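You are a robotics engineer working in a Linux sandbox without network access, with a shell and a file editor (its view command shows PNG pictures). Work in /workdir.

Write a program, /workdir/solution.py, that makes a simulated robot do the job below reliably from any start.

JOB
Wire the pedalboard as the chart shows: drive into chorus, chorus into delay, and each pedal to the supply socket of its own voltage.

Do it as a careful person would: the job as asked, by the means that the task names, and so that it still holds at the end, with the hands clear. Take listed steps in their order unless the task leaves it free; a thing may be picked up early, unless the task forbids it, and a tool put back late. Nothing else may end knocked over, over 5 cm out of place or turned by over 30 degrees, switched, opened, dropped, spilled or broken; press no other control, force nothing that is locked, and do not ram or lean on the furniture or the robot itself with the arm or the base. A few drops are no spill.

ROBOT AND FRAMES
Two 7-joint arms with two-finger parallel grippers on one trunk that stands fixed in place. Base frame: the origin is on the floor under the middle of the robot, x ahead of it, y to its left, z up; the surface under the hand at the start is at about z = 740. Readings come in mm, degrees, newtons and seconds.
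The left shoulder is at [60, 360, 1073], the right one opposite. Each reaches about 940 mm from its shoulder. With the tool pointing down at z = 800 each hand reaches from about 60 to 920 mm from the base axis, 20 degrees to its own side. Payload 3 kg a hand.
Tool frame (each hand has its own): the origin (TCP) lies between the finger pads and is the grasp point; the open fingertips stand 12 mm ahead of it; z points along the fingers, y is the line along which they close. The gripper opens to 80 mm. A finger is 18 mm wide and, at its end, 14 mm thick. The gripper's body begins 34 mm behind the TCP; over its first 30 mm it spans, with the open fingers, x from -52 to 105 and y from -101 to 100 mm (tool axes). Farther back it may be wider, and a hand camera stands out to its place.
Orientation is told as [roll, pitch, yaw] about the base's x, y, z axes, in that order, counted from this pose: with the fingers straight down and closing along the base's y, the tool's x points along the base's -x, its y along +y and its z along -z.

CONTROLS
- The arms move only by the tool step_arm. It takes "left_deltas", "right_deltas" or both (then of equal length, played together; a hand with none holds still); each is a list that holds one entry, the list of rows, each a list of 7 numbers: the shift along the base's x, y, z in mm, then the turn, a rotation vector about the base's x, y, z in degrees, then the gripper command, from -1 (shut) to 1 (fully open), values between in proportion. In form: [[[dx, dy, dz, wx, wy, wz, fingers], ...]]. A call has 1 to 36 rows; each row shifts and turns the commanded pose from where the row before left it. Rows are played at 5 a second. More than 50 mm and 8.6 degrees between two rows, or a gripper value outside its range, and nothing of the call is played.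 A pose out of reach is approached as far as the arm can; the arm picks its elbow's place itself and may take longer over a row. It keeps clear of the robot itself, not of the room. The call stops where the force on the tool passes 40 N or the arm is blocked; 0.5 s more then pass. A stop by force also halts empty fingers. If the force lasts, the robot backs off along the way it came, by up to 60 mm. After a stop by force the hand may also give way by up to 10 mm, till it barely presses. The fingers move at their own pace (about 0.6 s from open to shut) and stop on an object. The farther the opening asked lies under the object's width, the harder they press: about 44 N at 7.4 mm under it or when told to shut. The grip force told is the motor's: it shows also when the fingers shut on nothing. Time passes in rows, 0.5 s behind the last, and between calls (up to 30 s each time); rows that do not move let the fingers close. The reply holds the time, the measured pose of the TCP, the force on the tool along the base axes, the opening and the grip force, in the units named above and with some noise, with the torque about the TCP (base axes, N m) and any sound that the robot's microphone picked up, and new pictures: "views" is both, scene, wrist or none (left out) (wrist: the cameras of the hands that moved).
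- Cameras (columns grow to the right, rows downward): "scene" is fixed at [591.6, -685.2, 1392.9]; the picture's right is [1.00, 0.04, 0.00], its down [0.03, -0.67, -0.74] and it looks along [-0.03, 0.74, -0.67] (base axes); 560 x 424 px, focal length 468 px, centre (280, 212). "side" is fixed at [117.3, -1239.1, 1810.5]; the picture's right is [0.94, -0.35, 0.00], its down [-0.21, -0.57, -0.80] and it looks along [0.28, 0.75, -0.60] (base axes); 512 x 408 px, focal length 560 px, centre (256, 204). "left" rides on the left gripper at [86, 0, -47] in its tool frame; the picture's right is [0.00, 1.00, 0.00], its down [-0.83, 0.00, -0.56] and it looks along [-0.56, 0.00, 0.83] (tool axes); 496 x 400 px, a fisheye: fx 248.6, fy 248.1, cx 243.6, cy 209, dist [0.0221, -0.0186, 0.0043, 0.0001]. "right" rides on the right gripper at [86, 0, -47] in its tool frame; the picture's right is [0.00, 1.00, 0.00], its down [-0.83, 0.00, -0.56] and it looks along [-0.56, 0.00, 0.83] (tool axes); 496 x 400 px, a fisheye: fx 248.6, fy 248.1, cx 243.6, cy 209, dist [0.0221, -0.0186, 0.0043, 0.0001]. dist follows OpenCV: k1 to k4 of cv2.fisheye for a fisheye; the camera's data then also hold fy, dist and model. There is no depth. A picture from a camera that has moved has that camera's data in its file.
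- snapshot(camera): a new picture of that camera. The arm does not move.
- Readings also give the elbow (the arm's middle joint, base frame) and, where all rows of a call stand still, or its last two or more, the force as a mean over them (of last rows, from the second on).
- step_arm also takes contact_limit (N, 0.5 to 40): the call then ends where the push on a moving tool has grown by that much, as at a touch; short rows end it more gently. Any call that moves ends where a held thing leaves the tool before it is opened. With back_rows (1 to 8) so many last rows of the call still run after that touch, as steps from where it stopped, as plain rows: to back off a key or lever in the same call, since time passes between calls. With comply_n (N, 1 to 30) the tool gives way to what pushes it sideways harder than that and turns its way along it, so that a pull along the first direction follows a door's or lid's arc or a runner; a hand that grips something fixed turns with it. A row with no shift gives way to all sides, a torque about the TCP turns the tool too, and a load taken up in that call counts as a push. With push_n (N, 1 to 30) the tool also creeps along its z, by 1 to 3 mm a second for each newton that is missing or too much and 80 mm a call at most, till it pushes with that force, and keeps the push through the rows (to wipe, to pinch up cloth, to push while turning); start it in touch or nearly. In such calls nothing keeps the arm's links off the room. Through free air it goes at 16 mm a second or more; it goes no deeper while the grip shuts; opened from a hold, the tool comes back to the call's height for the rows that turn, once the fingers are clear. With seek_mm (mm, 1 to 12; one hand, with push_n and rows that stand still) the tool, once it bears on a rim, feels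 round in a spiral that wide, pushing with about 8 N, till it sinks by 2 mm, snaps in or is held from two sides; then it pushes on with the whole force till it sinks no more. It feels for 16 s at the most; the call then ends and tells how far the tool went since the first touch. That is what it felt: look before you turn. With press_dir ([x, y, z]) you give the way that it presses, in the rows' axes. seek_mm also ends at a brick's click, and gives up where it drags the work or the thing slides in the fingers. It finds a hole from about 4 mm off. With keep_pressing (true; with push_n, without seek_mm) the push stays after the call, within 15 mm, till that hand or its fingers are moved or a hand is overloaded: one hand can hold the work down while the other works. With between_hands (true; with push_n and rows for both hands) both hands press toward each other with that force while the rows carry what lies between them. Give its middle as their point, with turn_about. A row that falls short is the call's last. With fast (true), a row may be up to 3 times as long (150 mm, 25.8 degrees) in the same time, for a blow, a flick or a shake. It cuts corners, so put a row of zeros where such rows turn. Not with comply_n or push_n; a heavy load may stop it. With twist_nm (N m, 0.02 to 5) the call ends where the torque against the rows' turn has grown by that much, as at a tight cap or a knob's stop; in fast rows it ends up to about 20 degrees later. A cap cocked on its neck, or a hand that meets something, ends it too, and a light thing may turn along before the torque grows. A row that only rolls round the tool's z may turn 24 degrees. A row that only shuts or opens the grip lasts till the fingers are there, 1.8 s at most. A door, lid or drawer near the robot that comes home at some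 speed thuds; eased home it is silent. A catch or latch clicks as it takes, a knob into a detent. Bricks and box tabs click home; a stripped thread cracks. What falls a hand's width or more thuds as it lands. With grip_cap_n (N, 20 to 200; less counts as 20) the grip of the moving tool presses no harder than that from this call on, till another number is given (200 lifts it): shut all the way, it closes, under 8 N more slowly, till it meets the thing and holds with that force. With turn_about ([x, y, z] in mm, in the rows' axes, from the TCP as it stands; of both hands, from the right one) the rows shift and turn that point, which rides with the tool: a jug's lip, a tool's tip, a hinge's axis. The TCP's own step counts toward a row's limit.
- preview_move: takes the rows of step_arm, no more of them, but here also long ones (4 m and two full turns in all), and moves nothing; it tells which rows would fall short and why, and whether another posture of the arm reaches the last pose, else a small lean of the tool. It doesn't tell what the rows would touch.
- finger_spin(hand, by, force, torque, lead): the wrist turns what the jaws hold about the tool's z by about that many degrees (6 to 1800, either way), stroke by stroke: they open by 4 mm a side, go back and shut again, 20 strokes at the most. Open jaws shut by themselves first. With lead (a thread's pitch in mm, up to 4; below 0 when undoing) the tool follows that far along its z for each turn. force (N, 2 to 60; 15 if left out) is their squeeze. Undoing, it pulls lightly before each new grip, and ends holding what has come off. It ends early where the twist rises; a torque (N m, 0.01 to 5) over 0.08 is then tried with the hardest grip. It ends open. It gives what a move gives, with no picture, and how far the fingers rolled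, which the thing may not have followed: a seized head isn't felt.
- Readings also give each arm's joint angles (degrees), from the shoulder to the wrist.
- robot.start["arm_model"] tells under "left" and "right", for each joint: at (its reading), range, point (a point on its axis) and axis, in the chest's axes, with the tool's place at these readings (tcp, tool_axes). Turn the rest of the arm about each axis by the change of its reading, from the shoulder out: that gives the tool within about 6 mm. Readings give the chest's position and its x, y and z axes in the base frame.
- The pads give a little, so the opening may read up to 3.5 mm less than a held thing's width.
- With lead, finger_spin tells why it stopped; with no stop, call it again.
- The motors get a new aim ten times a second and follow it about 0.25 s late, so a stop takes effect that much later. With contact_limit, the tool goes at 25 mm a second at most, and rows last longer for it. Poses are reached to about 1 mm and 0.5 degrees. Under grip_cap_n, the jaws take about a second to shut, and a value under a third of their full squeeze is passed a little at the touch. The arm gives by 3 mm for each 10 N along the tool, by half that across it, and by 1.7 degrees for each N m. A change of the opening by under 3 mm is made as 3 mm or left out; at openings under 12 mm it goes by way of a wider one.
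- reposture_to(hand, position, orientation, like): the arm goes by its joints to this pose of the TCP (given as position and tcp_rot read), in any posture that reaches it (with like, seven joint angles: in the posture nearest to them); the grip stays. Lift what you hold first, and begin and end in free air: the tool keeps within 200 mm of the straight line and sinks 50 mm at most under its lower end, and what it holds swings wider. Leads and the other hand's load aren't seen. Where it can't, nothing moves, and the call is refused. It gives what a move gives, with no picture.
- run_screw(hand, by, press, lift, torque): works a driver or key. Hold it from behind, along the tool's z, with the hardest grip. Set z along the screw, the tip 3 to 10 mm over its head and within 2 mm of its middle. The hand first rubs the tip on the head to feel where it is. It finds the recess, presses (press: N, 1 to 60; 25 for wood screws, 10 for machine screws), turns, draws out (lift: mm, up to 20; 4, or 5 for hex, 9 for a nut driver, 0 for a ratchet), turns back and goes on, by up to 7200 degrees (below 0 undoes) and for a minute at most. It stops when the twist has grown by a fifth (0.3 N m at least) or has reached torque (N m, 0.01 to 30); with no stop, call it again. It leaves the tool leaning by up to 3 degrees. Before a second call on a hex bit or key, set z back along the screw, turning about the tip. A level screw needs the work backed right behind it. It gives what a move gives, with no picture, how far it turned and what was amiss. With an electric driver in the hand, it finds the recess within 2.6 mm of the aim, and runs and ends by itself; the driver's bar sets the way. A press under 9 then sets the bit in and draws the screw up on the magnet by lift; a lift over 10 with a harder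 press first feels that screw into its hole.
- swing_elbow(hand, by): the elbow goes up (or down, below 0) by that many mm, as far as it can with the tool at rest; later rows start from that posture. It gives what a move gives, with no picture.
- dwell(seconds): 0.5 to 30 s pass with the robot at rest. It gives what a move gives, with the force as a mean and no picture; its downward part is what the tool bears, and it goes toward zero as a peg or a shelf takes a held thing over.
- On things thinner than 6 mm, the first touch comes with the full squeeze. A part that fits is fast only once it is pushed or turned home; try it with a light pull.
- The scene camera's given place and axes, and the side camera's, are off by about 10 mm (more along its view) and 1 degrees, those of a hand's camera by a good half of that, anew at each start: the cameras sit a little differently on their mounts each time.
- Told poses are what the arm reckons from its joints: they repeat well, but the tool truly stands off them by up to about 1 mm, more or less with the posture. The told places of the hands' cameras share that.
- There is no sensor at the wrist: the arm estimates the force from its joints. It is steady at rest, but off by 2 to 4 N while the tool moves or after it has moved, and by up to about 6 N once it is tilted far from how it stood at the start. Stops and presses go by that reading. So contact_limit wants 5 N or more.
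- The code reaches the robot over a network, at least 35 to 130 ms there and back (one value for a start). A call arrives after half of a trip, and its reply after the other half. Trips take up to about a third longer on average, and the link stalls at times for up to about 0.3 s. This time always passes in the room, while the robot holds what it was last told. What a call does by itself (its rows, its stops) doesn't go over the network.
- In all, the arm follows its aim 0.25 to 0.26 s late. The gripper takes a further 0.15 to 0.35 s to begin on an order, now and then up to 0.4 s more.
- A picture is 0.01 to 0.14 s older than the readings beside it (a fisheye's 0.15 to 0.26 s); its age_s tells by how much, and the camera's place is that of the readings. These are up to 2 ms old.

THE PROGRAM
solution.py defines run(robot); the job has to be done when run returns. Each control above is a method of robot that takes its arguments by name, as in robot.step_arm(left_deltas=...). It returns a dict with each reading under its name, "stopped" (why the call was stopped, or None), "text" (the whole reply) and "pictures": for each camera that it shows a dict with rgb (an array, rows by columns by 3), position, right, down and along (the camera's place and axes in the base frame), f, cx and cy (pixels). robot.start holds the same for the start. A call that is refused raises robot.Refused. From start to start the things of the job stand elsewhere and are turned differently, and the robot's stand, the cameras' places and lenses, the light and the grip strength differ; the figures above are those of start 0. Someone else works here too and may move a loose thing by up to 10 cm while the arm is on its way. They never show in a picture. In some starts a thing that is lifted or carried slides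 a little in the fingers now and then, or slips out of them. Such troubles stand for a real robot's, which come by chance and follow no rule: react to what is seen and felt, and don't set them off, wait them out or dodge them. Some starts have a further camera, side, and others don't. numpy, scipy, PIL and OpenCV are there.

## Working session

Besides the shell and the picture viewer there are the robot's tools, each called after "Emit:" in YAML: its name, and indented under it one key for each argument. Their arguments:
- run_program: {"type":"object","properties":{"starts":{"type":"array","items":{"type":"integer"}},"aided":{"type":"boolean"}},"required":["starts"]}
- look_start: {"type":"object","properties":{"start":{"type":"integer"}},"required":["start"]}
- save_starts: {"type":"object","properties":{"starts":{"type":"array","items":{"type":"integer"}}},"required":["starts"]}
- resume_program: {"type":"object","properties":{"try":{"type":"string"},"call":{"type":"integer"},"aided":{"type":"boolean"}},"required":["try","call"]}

Start 0 reads:
time_s: 0.0
left_position: [536.1, 244.1, 992.3]
left_tcp_rot: [0.0, 0.0, 0.0]
left_contact_force: [0.0, 0.0, 0.0]
left_wrist_torque: [0.0, 0.0, 0.0]
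left_width: 79.9
left_finger_force: 0.0
left_joint angles: [6.8, -3.9, 6.9, 135.7, 0.6, 48.2, 13.3]
left_elbow: [119.0, 343.1, 1394.0]
right_position: [496.3, -169.7, 1054.2]
right_tcp_rot: [0.0, 0.0, 0.0]
right_contact_force: [0.0, 0.0, 0.0]
right_wrist_torque: [0.0, 0.0, 0.0]
right_width: 79.9
right_finger_force: 0.0
right_joint angles: [17.4, -11.2, 6.0, 133.8, 1.4, 57.3, 22.5]
right_elbow: [76.0, -346.1, 1398.8]
chest position: [0.2, -0.0, 1073.2]
chest axes: [[1.0, 0.0004, 0.0], [-0.0004, 1.0, 0.0], [0.0, 0.0, 1.0]]
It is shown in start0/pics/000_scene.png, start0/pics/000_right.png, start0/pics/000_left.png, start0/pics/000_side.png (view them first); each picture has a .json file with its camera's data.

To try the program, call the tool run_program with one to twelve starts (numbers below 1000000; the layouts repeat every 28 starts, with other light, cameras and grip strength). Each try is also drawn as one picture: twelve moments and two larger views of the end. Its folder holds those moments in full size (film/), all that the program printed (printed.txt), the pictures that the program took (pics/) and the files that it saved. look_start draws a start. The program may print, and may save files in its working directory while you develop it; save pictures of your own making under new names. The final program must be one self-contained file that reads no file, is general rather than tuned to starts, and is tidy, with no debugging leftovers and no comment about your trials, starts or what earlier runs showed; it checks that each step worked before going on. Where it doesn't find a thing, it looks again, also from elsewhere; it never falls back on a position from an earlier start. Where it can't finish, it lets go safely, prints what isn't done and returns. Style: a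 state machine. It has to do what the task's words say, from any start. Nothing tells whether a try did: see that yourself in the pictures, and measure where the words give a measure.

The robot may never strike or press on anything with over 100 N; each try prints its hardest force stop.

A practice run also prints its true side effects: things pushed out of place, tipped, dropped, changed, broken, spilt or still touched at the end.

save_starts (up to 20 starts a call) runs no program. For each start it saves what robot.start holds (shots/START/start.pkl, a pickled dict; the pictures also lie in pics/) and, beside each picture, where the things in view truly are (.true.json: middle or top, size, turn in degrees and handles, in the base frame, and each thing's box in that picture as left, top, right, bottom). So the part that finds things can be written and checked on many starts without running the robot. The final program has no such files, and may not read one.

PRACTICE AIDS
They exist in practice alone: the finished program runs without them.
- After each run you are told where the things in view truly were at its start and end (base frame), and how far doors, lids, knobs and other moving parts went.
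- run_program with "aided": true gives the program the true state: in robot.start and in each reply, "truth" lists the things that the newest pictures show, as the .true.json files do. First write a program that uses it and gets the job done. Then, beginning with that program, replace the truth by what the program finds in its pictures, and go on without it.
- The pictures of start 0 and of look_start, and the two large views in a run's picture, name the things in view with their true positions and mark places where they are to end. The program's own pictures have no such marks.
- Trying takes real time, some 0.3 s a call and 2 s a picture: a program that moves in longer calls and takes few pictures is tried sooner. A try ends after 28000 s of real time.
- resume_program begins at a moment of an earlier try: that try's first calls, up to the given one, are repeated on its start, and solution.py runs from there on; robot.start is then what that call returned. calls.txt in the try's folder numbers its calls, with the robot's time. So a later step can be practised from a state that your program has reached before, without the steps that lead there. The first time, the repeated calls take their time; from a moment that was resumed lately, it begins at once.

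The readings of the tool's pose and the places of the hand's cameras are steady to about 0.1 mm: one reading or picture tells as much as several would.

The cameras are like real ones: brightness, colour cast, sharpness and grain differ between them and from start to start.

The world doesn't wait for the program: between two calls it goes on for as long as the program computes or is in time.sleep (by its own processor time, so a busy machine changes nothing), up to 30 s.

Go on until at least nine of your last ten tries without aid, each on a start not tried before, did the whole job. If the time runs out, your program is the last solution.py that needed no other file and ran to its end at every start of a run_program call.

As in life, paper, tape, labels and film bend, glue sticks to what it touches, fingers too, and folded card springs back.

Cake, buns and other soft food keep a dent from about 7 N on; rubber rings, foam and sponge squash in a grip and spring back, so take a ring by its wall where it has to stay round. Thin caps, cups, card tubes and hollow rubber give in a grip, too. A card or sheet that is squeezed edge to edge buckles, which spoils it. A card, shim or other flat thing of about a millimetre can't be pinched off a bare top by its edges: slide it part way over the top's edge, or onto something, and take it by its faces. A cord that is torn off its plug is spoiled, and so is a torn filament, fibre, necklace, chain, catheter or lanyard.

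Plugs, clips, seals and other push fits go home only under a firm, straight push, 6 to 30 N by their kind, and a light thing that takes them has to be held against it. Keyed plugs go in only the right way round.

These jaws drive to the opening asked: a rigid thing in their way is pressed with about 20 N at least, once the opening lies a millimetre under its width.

```bash
cd /workdir; ls -laR . | head -50; cat start0/pics/*.json | head -200; nproc; free -g
```

```text
.:
total 16
drwxr-xr-x  4 agent agent 4096 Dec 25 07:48 .
drwxr-xr-x 22 root  root  4096 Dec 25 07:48 ..
drwxr-xr-x  2 agent agent 4096 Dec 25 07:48 pics
drwxr-xr-x  3 agent agent 4096 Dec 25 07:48 start0

./pics:
total 8
drwxr-xr-x 2 agent agent 4096 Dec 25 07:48 .
drwxr-xr-x 4 agent agent 4096 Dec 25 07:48 ..

./start0:
total 12
drwxr-xr-x 3 agent agent 4096 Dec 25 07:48 .
drwxr-xr-x 4 agent agent 4096 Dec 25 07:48 ..
drwxr-xr-x 2 agent agent 4096 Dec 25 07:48 pics

./start0/pics:
total 1240
drwxr-xr-x 2 agent agent   4096 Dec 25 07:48 .
drwxr-xr-x 3 agent agent   4096 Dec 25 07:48 ..
-rw-r--r-- 1 agent agent    265 Jan  1  1970 000_left.json
-rw-r--r-- 1 agent agent 306955 Jan  1  1970 000_left.png
-rw-r--r-- 1 agent agent    269 Jan  1  1970 000_right.json
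-rw-r--r-- 1 agent agent 283345 Jan  1  1970 000_right.png
-rw-r--r-- 1 agent agent    195 Jan  1  1970 000_scene.json
-rw-r--r-- 1 agent agent 341959 Jan  1  1970 000_scene.png
-rw-r--r-- 1 agent agent    198 Jan  1  1970 000_side.json
-rw-r--r-- 1 agent agent 304234 Jan  1  1970 000_side.png
{"position": [451.1, 244.4, 1040.4], "right": [-0.0019, 1.0, 0.001], "down": [0.827, 0.001, 0.5622], "along": [0.5622, 0.0019, -0.827], "f": 248.6, "cx": 243.6, "cy": 209.0, "fy": 248.1, "dist": [0.0221, -0.0186, 0.0043, 0.0001], "model": "fisheye", "age_s": 0.208}{"position": [410.9, -169.1, 1102.0], "right": [-0.0014, 1.0, 0.0012], "down": [0.8266, 0.0004, 0.5626], "along": [0.5626, 0.0017, -0.8266], "f": 248.6, "cx": 243.6, "cy": 209.0, "fy": 248.1, "dist": [0.0221, -0.0186, 0.0043, 0.0001], "model": "fisheye", "age_s": 0.23}{"position": [591.6, -685.2, 1392.9], "right": [0.999, 0.0436, 0.0], "down": [0.0292, -0.6695, -0.7422], "along": [-0.0324, 0.7415, -0.6701], "f": 467.8, "cx": 280.0, "cy": 212.0, "age_s": 0.092}{"position": [117.3, -1239.1, 1810.5], "right": [0.9386, -0.3451, 0.0], "down": [-0.2083, -0.5665, -0.7973], "along": [0.2751, 0.7483, -0.6036], "f": 560.5, "cx": 256.0, "cy": 204.0, "age_s": 0.097}2
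               total        used        free      shared  buff/cache   available
Mem:               3           0           3           0           0           3
Swap:              0           0           0
```

View /workdir/start0/pics/000_scene.png

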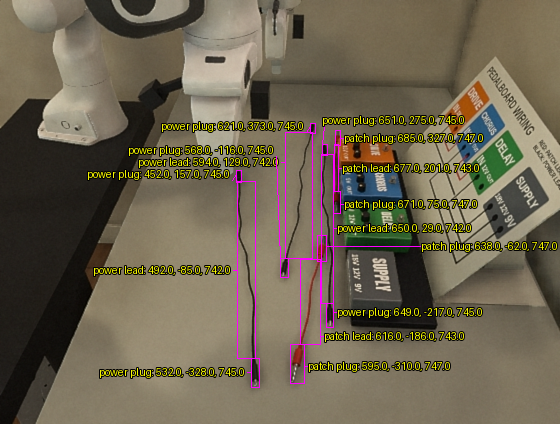

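View /workdir/start0/pics/000_right.png

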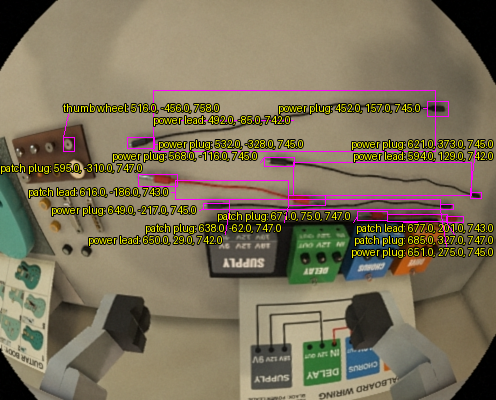

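View /workdir/start0/pics/000_left.png

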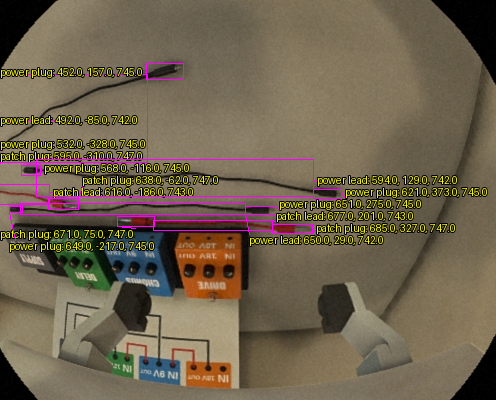

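View /workdir/start0/pics/000_side.png

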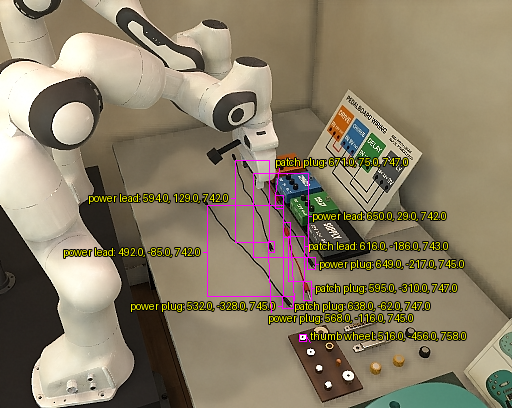

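Emit:
save_starts:
  starts: [0,1,2,3,4,5,6,7,8,9,10,11,12,13,14,15,16,17,18,19]

```text
shots/0: start.pkl, pics/000_scene.true.json, pics/000_right.true.json, pics/000_left.true.json, pics/000_side.true.json
shots/1: start.pkl, pics/000_scene.true.json, pics/000_right.true.json, pics/000_left.true.json, pics/000_side.true.json
shots/2: start.pkl, pics/000_scene.true.json, pics/000_right.true.json, pics/000_left.true.json, pics/000_side.true.json
shots/3: start.pkl, pics/000_scene.true.json, pics/000_right.true.json, pics/000_left.true.json, pics/000_side.true.json
shots/4: start.pkl, pics/000_scene.true.json, pics/000_right.true.json, pics/000_left.true.json, pics/000_side.true.json
shots/5: start.pkl, pics/000_scene.true.json, pics/000_right.true.json, pics/000_left.true.json, pics/000_side.true.json
shots/6: start.pkl, pics/000_scene.true.json, pics/000_right.true.json, pics/000_left.true.json, pics/000_side.true.json
shots/7: start.pkl, pics/000_scene.true.json, pics/000_right.true.json, pics/000_left.true.json, pics/000_side.true.json
shots/8: start.pkl, pics/000_scene.true.json, pics/000_right.true.json, pics/000_left.true.json, pics/000_side.true.json
shots/9: start.pkl, pics/000_scene.true.json, pics/000_right.true.json, pics/000_left.true.json, pics/000_side.true.json
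shots/10: start.pkl, pics/000_scene.true.json, pics/000_right.true.json, pics/000_left.true.json, pics/000_side.true.json
shots/11: start.pkl, pics/000_scene.true.json, pics/000_right.true.json, pics/000_left.true.json, pics/000_side.true.json
shots/12: start.pkl, pics/000_scene.true.json, pics/000_right.true.json, pics/000_left.true.json, pics/000_side.true.json
shots/13: start.pkl, pics/000_scene.true.json, pics/000_right.true.json, pics/000_left.true.json, pics/000_side.true.json
shots/14: start.pkl, pics/000_scene.true.json, pics/000_right.true.json, pics/000_left.true.json, pics/000_side.true.json
shots/15: start.pkl, pics/000_scene.true.json, pics/000_right.true.json, pics/000_left.true.json, pics/000_side.true.json
shots/16: start.pkl, pics/000_scene.true.json, pics/000_right.true.json, pics/000_left.true.json, pics/000_side.true.json
shots/17: start.pkl, pics/000_scene.true.json, pics/000_right.true.json, pics/000_left.true.json, pics/000_side.true.json
shots/18: start.pkl, pics/000_scene.true.json, pics/000_right.true.json, pics/000_left.true.json, pics/000_side.true.json
shots/19: start.pkl, pics/000_scene.true.json, pics/000_right.true.json, pics/000_left.true.json, pics/000_side.true.json
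```

Emit:
look_start:
  start: 1

```text
time_s: 0.0
left_position: [517.8, 228.3, 1006.5]
left_tcp_rot: [0.0, 0.0, 0.0]
left_contact_force: [0.0, 0.0, 0.0]
left_wrist_torque: [0.0, 0.0, 0.0]
left_width: 79.9
left_finger_force: 0.1
left_joint angles: [11.2, -7.4, 4.8, 137.4, 0.8, 50.0, 15.5]
left_elbow: [98.0, 344.7, 1397.0]
right_position: [608.9, -220.8, 1006.5]
right_tcp_rot: [0.0, 0.0, 0.1]
right_contact_force: [0.0, 0.0, 0.0]
right_wrist_torque: [0.0, 0.0, 0.0]
right_width: 79.9
right_finger_force: 0.1
right_joint angles: [9.9, 7.1, 4.4, 119.5, -0.7, 53.4, 14.6]
right_elbow: [178.1, -333.1, 1376.1]
chest position: [0.1, -0.0, 1073.0]
chest axes: [[1.0, 0.0004, 0.0], [-0.0004, 1.0, 0.0], [0.0, 0.0, 1.0]]
pictures: runs/002_start1/pics/000_scene.png, runs/002_start1/pics/000_right.png, runs/002_start1/pics/000_left.png, runs/002_start1/pics/000_side.png
```

```bash
cd /workdir; ls -R shots/0 runs; cat shots/0/pics/000_scene.true.json; echo; cat shots/0/pics/000_right.true.json; python3 -c "
import pickle
d=pickle.load(open('shots/0/start.pkl','rb'))
for k,v in d.items():
    if k=='pictures':
        for c,p in v.items(): print(c,{a:(b if a!='rgb' else b.shape) for a,b in p.items()})
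    else: print(k,repr(v))
"; python3 -V; pip list 2>/dev/null
```

```text
runs:
002_start1

runs/002_start1:
pics

runs/002_start1/pics:
000_left.json
000_left.png
000_right.json
000_right.png
000_scene.json
000_scene.png
000_side.json
000_side.png

shots/0:
pics
start.pkl

shots/0/pics:
000_left.json
000_left.png
000_left.true.json
000_right.json
000_right.png
000_right.true.json
000_scene.json
000_scene.png
000_scene.true.json
000_side.json
000_side.png
000_side.true.json
{"time_s": 0.0, "things": [{"name": "patch lead", "centre": [677.0, 201.0, 743.0], "corners": [[673.0, 106.0, 747.0], [673.0, 106.0, 747.0], [683.0, 296.0, 747.0], [683.0, 296.0, 747.0]], "top_z": 747.0, "box": [334, 144, 338, 191]}, {"name": "patch plug", "centre": [685.0, 327.0, 747.0], "size": [14.0, 14.0, 66.0], "yaw": 177.0, "tilt": 90, "foot_top_z": [739.0, 755.0], "box": [335, 130, 340, 145]}, {"name": "patch plug", "centre": [671.0, 75.0, 747.0], "size": [14.0, 14.0, 66.0], "yaw": -3.0, "tilt": 90, "foot_top_z": [739.0, 755.0], "box": [333, 191, 340, 213]}, {"name": "patch lead", "centre": [616.0, -186.0, 743.0], "corners": [[600.0, -280.0, 747.0], [600.0, -280.0, 747.0], [633.0, -92.0, 747.0], [633.0, -92.0, 747.0]], "top_z": 747.0, "box": [300, 259, 320, 344]}, {"name": "patch plug", "centre": [638.0, -62.0, 747.0], "size": [14.0, 14.0, 66.0], "yaw": 170.0, "tilt": 90, "foot_top_z": [739.0, 755.0], "box": [317, 235, 326, 261]}, {"name": "patch plug", "centre": [595.0, -310.0, 747.0], "size": [14.0, 14.0, 66.0], "yaw": -10.0, "tilt": 90, "foot_top_z": [739.0, 755.0], "box": [290, 344, 304, 383]}, {"name": "power lead", "centre": [492.0, -85.0, 742.0], "corners": [[455.0, 137.0, 745.0], [528.0, -307.0, 745.0], [528.0, -307.0, 745.0], [455.0, 137.0, 745.0]], "top_z": 745.0, "box": [237, 181,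 255, 358]}, {"name": "power plug", "centre": [452.0, 157.0, 745.0], "size": [11.0, 11.0, 46.0], "yaw": -171.0, "tilt": 90, "foot_top_z": [740.0, 751.0], "box": [236, 170, 241, 182]}, {"name": "power plug", "centre": [532.0, -328.0, 745.0], "size": [11.0, 11.0, 46.0], "yaw": -171.0, "tilt": 90, "foot_top_z": [740.0, 751.0], "box": [251, 358, 259, 387]}, {"name": "power lead", "centre": [594.0, 129.0, 742.0], "corners": [[570.0, -95.0, 745.0], [570.0, -95.0, 745.0], [618.0, 352.0, 745.0], [618.0, 352.0, 745.0]], "top_z": 745.0, "box": [285, 132, 312, 258]}, {"name": "power plug", "centre": [621.0, 373.0, 745.0], "size": [11.0, 11.0, 46.0], "yaw": 174.0, "tilt": 90, "foot_top_z": [740.0, 751.0], "box": [310, 123, 315, 133]}, {"name": "power plug", "centre": [568.0, -116.0, 745.0], "size": [11.0, 11.0, 46.0], "yaw": 174.0, "tilt": 90, "foot_top_z": [740.0, 751.0], "box": [280, 258, 288, 277]}, {"name": "power lead", "centre": [650.0, 29.0, 742.0], "corners": [[651.0, 254.0, 745.0], [649.0, -196.0, 745.0], [649.0, -196.0, 745.0], [651.0, 254.0, 745.0]], "top_z": 745.0, "box": [321, 154, 333, 303]}, {"name": "power plug", "centre": [651.0, 275.0, 745.0], "size": [11.0, 11.0, 46.0], "yaw": 180.0, "tilt": 90, "foot_top_z": [740.0, 751.0], "box": [322, 144, 327, 155]}, {"name": "power plug", "centre": [649.0, -217.0, 745.0], "size": [11.0, 11.0, 46.0], "yaw": 180.0, "tilt": 90, "foot_top_z": [740.0, 751.0], "box": [326, 303, 333, 327]}, {"name": "thumb wheel", "centre": [516.0, -456.0, 758.0], "size": [18.0, 18.0, 5.0], "yaw": -90.0, "tilt": 0, "foot_top_z": [756.0, 761.0]}]}
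{"time_s": 0.0, "things": [{"name": "patch lead", "centre": [677.0, 201.0, 743.0], "corners": [[673.0, 106.0, 747.0], [673.0, 106.0, 747.0], [683.0, 296.0, 747.0], [683.0, 296.0, 747.0]], "top_z": 747.0, "box": [387, 214, 447, 221]}, {"name": "patch plug", "centre": [685.0, 327.0, 747.0], "size": [14.0, 14.0, 66.0], "yaw": 177.0, "tilt": 90, "foot_top_z": [739.0, 755.0], "box": [446, 216, 463, 222]}, {"name": "patch plug", "centre": [671.0, 75.0, 747.0], "size": [14.0, 14.0, 66.0], "yaw": -3.0, "tilt": 90, "foot_top_z": [739.0, 755.0], "box": [357, 211, 387, 220]}, {"name": "patch lead", "centre": [616.0, -186.0, 743.0], "corners": [[600.0, -280.0, 747.0], [600.0, -280.0, 747.0], [633.0, -92.0, 747.0], [633.0, -92.0, 747.0]], "top_z": 747.0, "box": [175, 180, 288, 199]}, {"name": "patch plug", "centre": [638.0, -62.0, 747.0], "size": [14.0, 14.0, 66.0], "yaw": 170.0, "tilt": 90, "foot_top_z": [739.0, 755.0], "box": [288, 195, 325, 205]}, {"name": "patch plug", "centre": [595.0, -310.0, 747.0], "size": [14.0, 14.0, 66.0], "yaw": -10.0, "tilt": 90, "foot_top_z": [739.0, 755.0], "box": [138, 174, 177, 186]}, {"name": "power lead", "centre": [492.0, -85.0, 742.0], "corners": [[455.0, 137.0, 745.0], [528.0, -307.0, 745.0], [528.0, -307.0, 745.0], [455.0, 137.0, 745.0]], "top_z": 745.0, "box": [153, 90, 435, 151]}, {"name": "power plug", "centre": [452.0, 157.0, 745.0], "size": [11.0, 11.0, 46.0], "yaw": -171.0, "tilt": 90, "foot_top_z": [740.0, 751.0], "box": [427, 101, 448, 116]}, {"name": "power plug", "centre": [532.0, -328.0, 745.0], "size": [11.0, 11.0, 46.0], "yaw": -171.0, "tilt": 90, "foot_top_z": [740.0, 751.0], "box": [127, 137, 154, 148]}, {"name": "power lead", "centre": [594.0, 129.0, 742.0], "corners": [[570.0, -95.0, 745.0], [570.0, -95.0, 745.0], [618.0, 352.0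, 745.0], [618.0, 352.0, 745.0]], "top_z": 745.0, "box": [293, 162, 471, 195]}, {"name": "power plug", "centre": [621.0, 373.0, 745.0], "size": [11.0, 11.0, 46.0], "yaw": 174.0, "tilt": 90, "foot_top_z": [740.0, 751.0], "box": [470, 192, 481, 198]}, {"name": "power plug", "centre": [568.0, -116.0, 745.0], "size": [11.0, 11.0, 46.0], "yaw": 174.0, "tilt": 90, "foot_top_z": [740.0, 751.0], "box": [264, 157, 294, 166]}, {"name": "power lead", "centre": [650.0, 29.0, 742.0], "corners": [[651.0, 254.0, 745.0], [649.0, -196.0, 745.0], [649.0, -196.0, 745.0], [651.0, 254.0, 745.0]], "top_z": 745.0, "box": [229, 199, 440, 209]}, {"name": "power plug", "centre": [651.0, 275.0, 745.0], "size": [11.0, 11.0, 46.0], "yaw": 180.0, "tilt": 90, "foot_top_z": [740.0, 751.0], "box": [440, 204, 453, 209]}, {"name": "power plug", "centre": [649.0, -217.0, 745.0], "size": [11.0, 11.0, 46.0], "yaw": 180.0, "tilt": 90, "foot_top_z": [740.0, 751.0], "box": [203, 203, 229, 209]}, {"name": "thumb wheel", "centre": [516.0, -456.0, 758.0], "size": [18.0, 18.0, 5.0], "yaw": -90.0, "tilt": 0, "foot_top_z": [756.0, 761.0], "box": [63, 137, 74, 151]}]}stopped None
text 'time_s: 0.0\nleft_position: [536.1, 244.1, 992.3]\nleft_tcp_rot: [0.0, 0.0, 0.0]\nleft_contact_force: [0.0, 0.0, 0.0]\nleft_wrist_torque: [0.0, 0.0, 0.0]\nleft_width: 79.9\nleft_finger_force: 0.0\nleft_joint angles: [6.8, -3.9, 6.9, 135.7, 0.6, 48.2, 13.3]\nleft_elbow: [119.0, 343.1, 1394.0]\nright_position: [496.3, -169.7, 1054.2]\nright_tcp_rot: [0.0, 0.0, 0.0]\nright_contact_force: [0.0, 0.0, 0.0]\nright_wrist_torque: [0.0, 0.0, 0.0]\nright_width: 79.9\nright_finger_force: 0.0\nright_joint angles: [17.4, -11.2, 6.0, 133.8, 1.4, 57.3, 22.5]\nright_elbow: [76.0, -346.1, 1398.8]\nchest position: [0.2, -0.0, 1073.2]\nchest axes: [[1.0, 0.0004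, 0.0], [-0.0004, 1.0, 0.0], [0.0, 0.0, 1.0]]'
time_s 0.0
left_position [536.1, 244.1, 992.3]
left_tcp_rot [0.0, 0.0, 0.0]
left_contact_force [0.0, 0.0, 0.0]
left_wrist_torque [0.0, 0.0, 0.0]
left_width 79.9
left_finger_force 0.0
left_joint angles [6.8, -3.9, 6.9, 135.7, 0.6, 48.2, 13.3]
left_elbow [119.0, 343.1, 1394.0]
right_position [496.3, -169.7, 1054.2]
right_tcp_rot [0.0, 0.0, 0.0]
right_contact_force [0.0, 0.0, 0.0]
right_wrist_torque [0.0, 0.0, 0.0]
right_width 79.9
right_finger_force 0.0
right_joint angles [17.4, -11.2, 6.0, 133.8, 1.4, 57.3, 22.5]
right_elbow [76.0, -346.1, 1398.8]
chest position [0.2, -0.0, 1073.2]
chest axes [[1.0, 0.0004, 0.0], [-0.0004, 1.0, 0.0], [0.0, 0.0, 1.0]]
scene {'position': array([ 591.6, -685.2, 1392.9]), 'right': array([0.999 , 0.0436, 0.    ]), 'down': array([ 0.0292, -0.6695, -0.7422]), 'along': array([-0.0324,  0.7415, -0.6701]), 'f': 467.8, 'cx': 280.0, 'cy': 212.0, 'age_s': 0.092, 'rgb': (424, 560, 3)}
right {'position': array([ 410.9, -169.1, 1102. ]), 'right': array([-0.0014,  1.    ,  0.0012]), 'down': array([8.266e-01, 4.000e-04, 5.626e-01]), 'along': array([ 0.5626,  0.0017, -0.8266]), 'f': 248.6, 'cx': 243.6, 'cy': 209.0, 'fy': 248.1, 'dist': array([ 0.0221, -0.0186,  0.0043,  0.0001]), 'model': 'fisheye', 'age_s': 0.23, 'rgb': (400, 496, 3)}
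left {'position': array([ 451.1,  244.4, 1040.4]), 'right': array([-0.0019,  1.    ,  0.001 ]), 'down': array([0.827 , 0.001 , 0.5622]), 'along': array([ 0.5622,  0.0019, -0.827 ]), 'f': 248.6, 'cx': 243.6, 'cy': 209.0, 'fy': 248.1, 'dist': array([ 0.0221, -0.0186,  0.0043,  0.0001]), 'model': 'fisheye', 'age_s': 0.208, 'rgb': (400, 496, 3)}
side {'position': array([  117.3, -1239.1,  1810.5]), 'right': array([ 0.9386, -0.3451,  0.    ]), 'down': array([-0.2083, -0.5665, -0.7973]), 'along': array([ 0.2751,  0.7483, -0.6036]), 'f': 560.5, 'cx': 256.0, 'cy': 204.0, 'age_s': 0.097, 'rgb': (408, 512, 3)}
arm_model {'left': {'at': [6.78, -3.88, 6.9, 135.66, 0.62, 48.21, 13.27], 'range': [[-164.0, 164.0], [-99.0, 99.0], [-164.0, 164.0], [6.0, 174.0], [-164.0, 164.0], [-33.0, 179.0], [-209.0, 119.0]], 'point': [[60.0, 360.0, 0.0], [60.0, 360.0, 0.0], [38.8, 362.5, 315.3], [118.8, 343.0, 320.8], [450.7, 264.0, 126.3], [450.7, 264.0, 126.3], [536.3, 243.8, 19.3]], 'axis': [[0.0, 0.0, -1.0], [0.1181, 0.993, 0.0], [0.0671, -0.008, -0.9977], [0.2362, 0.9717, 0.0081], [-0.7255, 0.1708, 0.6667], [0.2292, 0.9734, 0.0], [0.0003, -0.0001, 1.0]], 'slides': [False, False, False, False, False, False, False], 'tcp': [536.3, 243.8, -80.7], 'tool_axes': [[-1.0, -0.0004, 0.0003], [-0.0004, 1.0, 0.0001], [-0.0003, 0.0001, -1.0]]}, 'right': {'at': [17.41, -11.21, 5.95, 133.83, 1.39, 57.29, 22.53], 'range': [[-164.0, 164.0], [-99.0, 99.0], [-164.0, 164.0], [6.0, 174.0], [-164.0, 164.0], [-33.0, 179.0], [-209.0, 119.0]], 'point': [[60.0, -360.0, 0.0], [60.0, -360.0, 0.0], [1.4, -378.4, 310.0], [75.6, -346.1, 325.9], [414.6, -203.5, 188.1], [414.6, -203.5, 188.1], [496.0, -169.8, 81.1]], 'axis': [[0.0, 0.0, 1.0], [-0.2991, 0.9542, 0.0], [-0.1855, -0.0582, 0.9809], [-0.3946, 0.9186, -0.0202], [0.7777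, 0.3222, -0.5398], [-0.3826, 0.9239, 0.0002], [0.0005, 0.0005, -1.0]], 'slides': [False, False, False, False, False, False, False], 'tcp': [496.0, -169.8, -18.9], 'tool_axes': [[-1.0, 0.0005, -0.0005], [0.0005, 1.0, 0.0005], [0.0005, 0.0005, -1.0]]}}
Python 3.13.15
```

Emit:
save_starts:
  starts: [20,21,22,23,24,25,26,27]

```text
shots/20: start.pkl, pics/000_scene.true.json, pics/000_right.true.json, pics/000_left.true.json, pics/000_side.true.json
shots/21: start.pkl, pics/000_scene.true.json, pics/000_right.true.json, pics/000_left.true.json, pics/000_side.true.json
shots/22: start.pkl, pics/000_scene.true.json, pics/000_right.true.json, pics/000_left.true.json, pics/000_side.true.json
shots/23: start.pkl, pics/000_scene.true.json, pics/000_right.true.json, pics/000_left.true.json, pics/000_side.true.json
shots/24: start.pkl, pics/000_scene.true.json, pics/000_right.true.json, pics/000_left.true.json, pics/000_side.true.json
shots/25: start.pkl, pics/000_scene.true.json, pics/000_right.true.json, pics/000_left.true.json, pics/000_side.true.json
shots/26: start.pkl, pics/000_scene.true.json, pics/000_right.true.json, pics/000_left.true.json, pics/000_side.true.json
shots/27: start.pkl, pics/000_scene.true.json, pics/000_right.true.json, pics/000_left.true.json, pics/000_side.true.json
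```

```bash
cd /workdir; python3 -c "
import numpy, scipy, cv2, PIL; print(numpy.__version__, scipy.__version__, cv2.__version__, PIL.__version__)
try:
    import matplotlib; print('mpl')
except Exception as e: print(e)
try:
    import skimage; print('sk')
except Exception as e: print(e)
try:
    import torch; print('torch')
except Exception as e: print(e)
"; which gcc g++ cc; mkdir -p tmp
cat > tmp/mont.py <<'E'
import sys,cv2,numpy as np
def mont(files,out,cols=3,scale=1,labels=None):
    ims=[cv2.imread(f) if isinstance(f,str) else f for f in files]
    ims=[cv2.resize(i,None,fx=scale,fy=scale,interpolation=cv2.INTER_CUBIC) if scale!=1 else i.copy() for i in ims]
    h=max(i.shape[0] for i in ims);w=max(i.shape[1] for i in ims)
    rows=(len(ims)+cols-1)//cols
    M=np.zeros((rows*h,cols*w,3),np.uint8)
    for k,i in enumerate(ims):
        if labels: cv2.putText(i,str(labels[k]),(5,18),0,0.55,(0,255,255),2)
        M[k//cols*h:k//cols*h+i.shape[0],k%cols*w:k%cols*w+i.shape[1]]=i
    cv2.imwrite(out,M)
if __name__=='__main__':
    mont(sys.argv[4:],sys.argv[1],int(sys.argv[2]),float(sys.argv[3]),[f.split('/')[-1][:-4] for f in sys.argv[4:]])
E
python3 -c "
import sys; sys.path.insert(0,'tmp')
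from mont import mont
for j in range(3):
  r=range(j*9,min(28,j*9+9))
  mont([f'shots/{i}/pics/000_scene.png' for i in r],f'tmp/sc{j}.png',3,1,list(r))
mont([f'shots/0/pics/000_{c}.png' for c in ['left','right']],'tmp/a.png',2,2)
"
```

```text
2.3.5 1.16.1 4.12.0 12.3.0
No module named 'matplotlib'
No module named 'skimage'
No module named 'torch'which: no gcc in (/usr/local/sbin:/usr/local/bin:/usr/sbin:/usr/bin:/sbin:/bin)
which: no g++ in (/usr/local/sbin:/usr/local/bin:/usr/sbin:/usr/bin:/sbin:/bin)
which: no cc in (/usr/local/sbin:/usr/local/bin:/usr/sbin:/usr/bin:/sbin:/bin)
```

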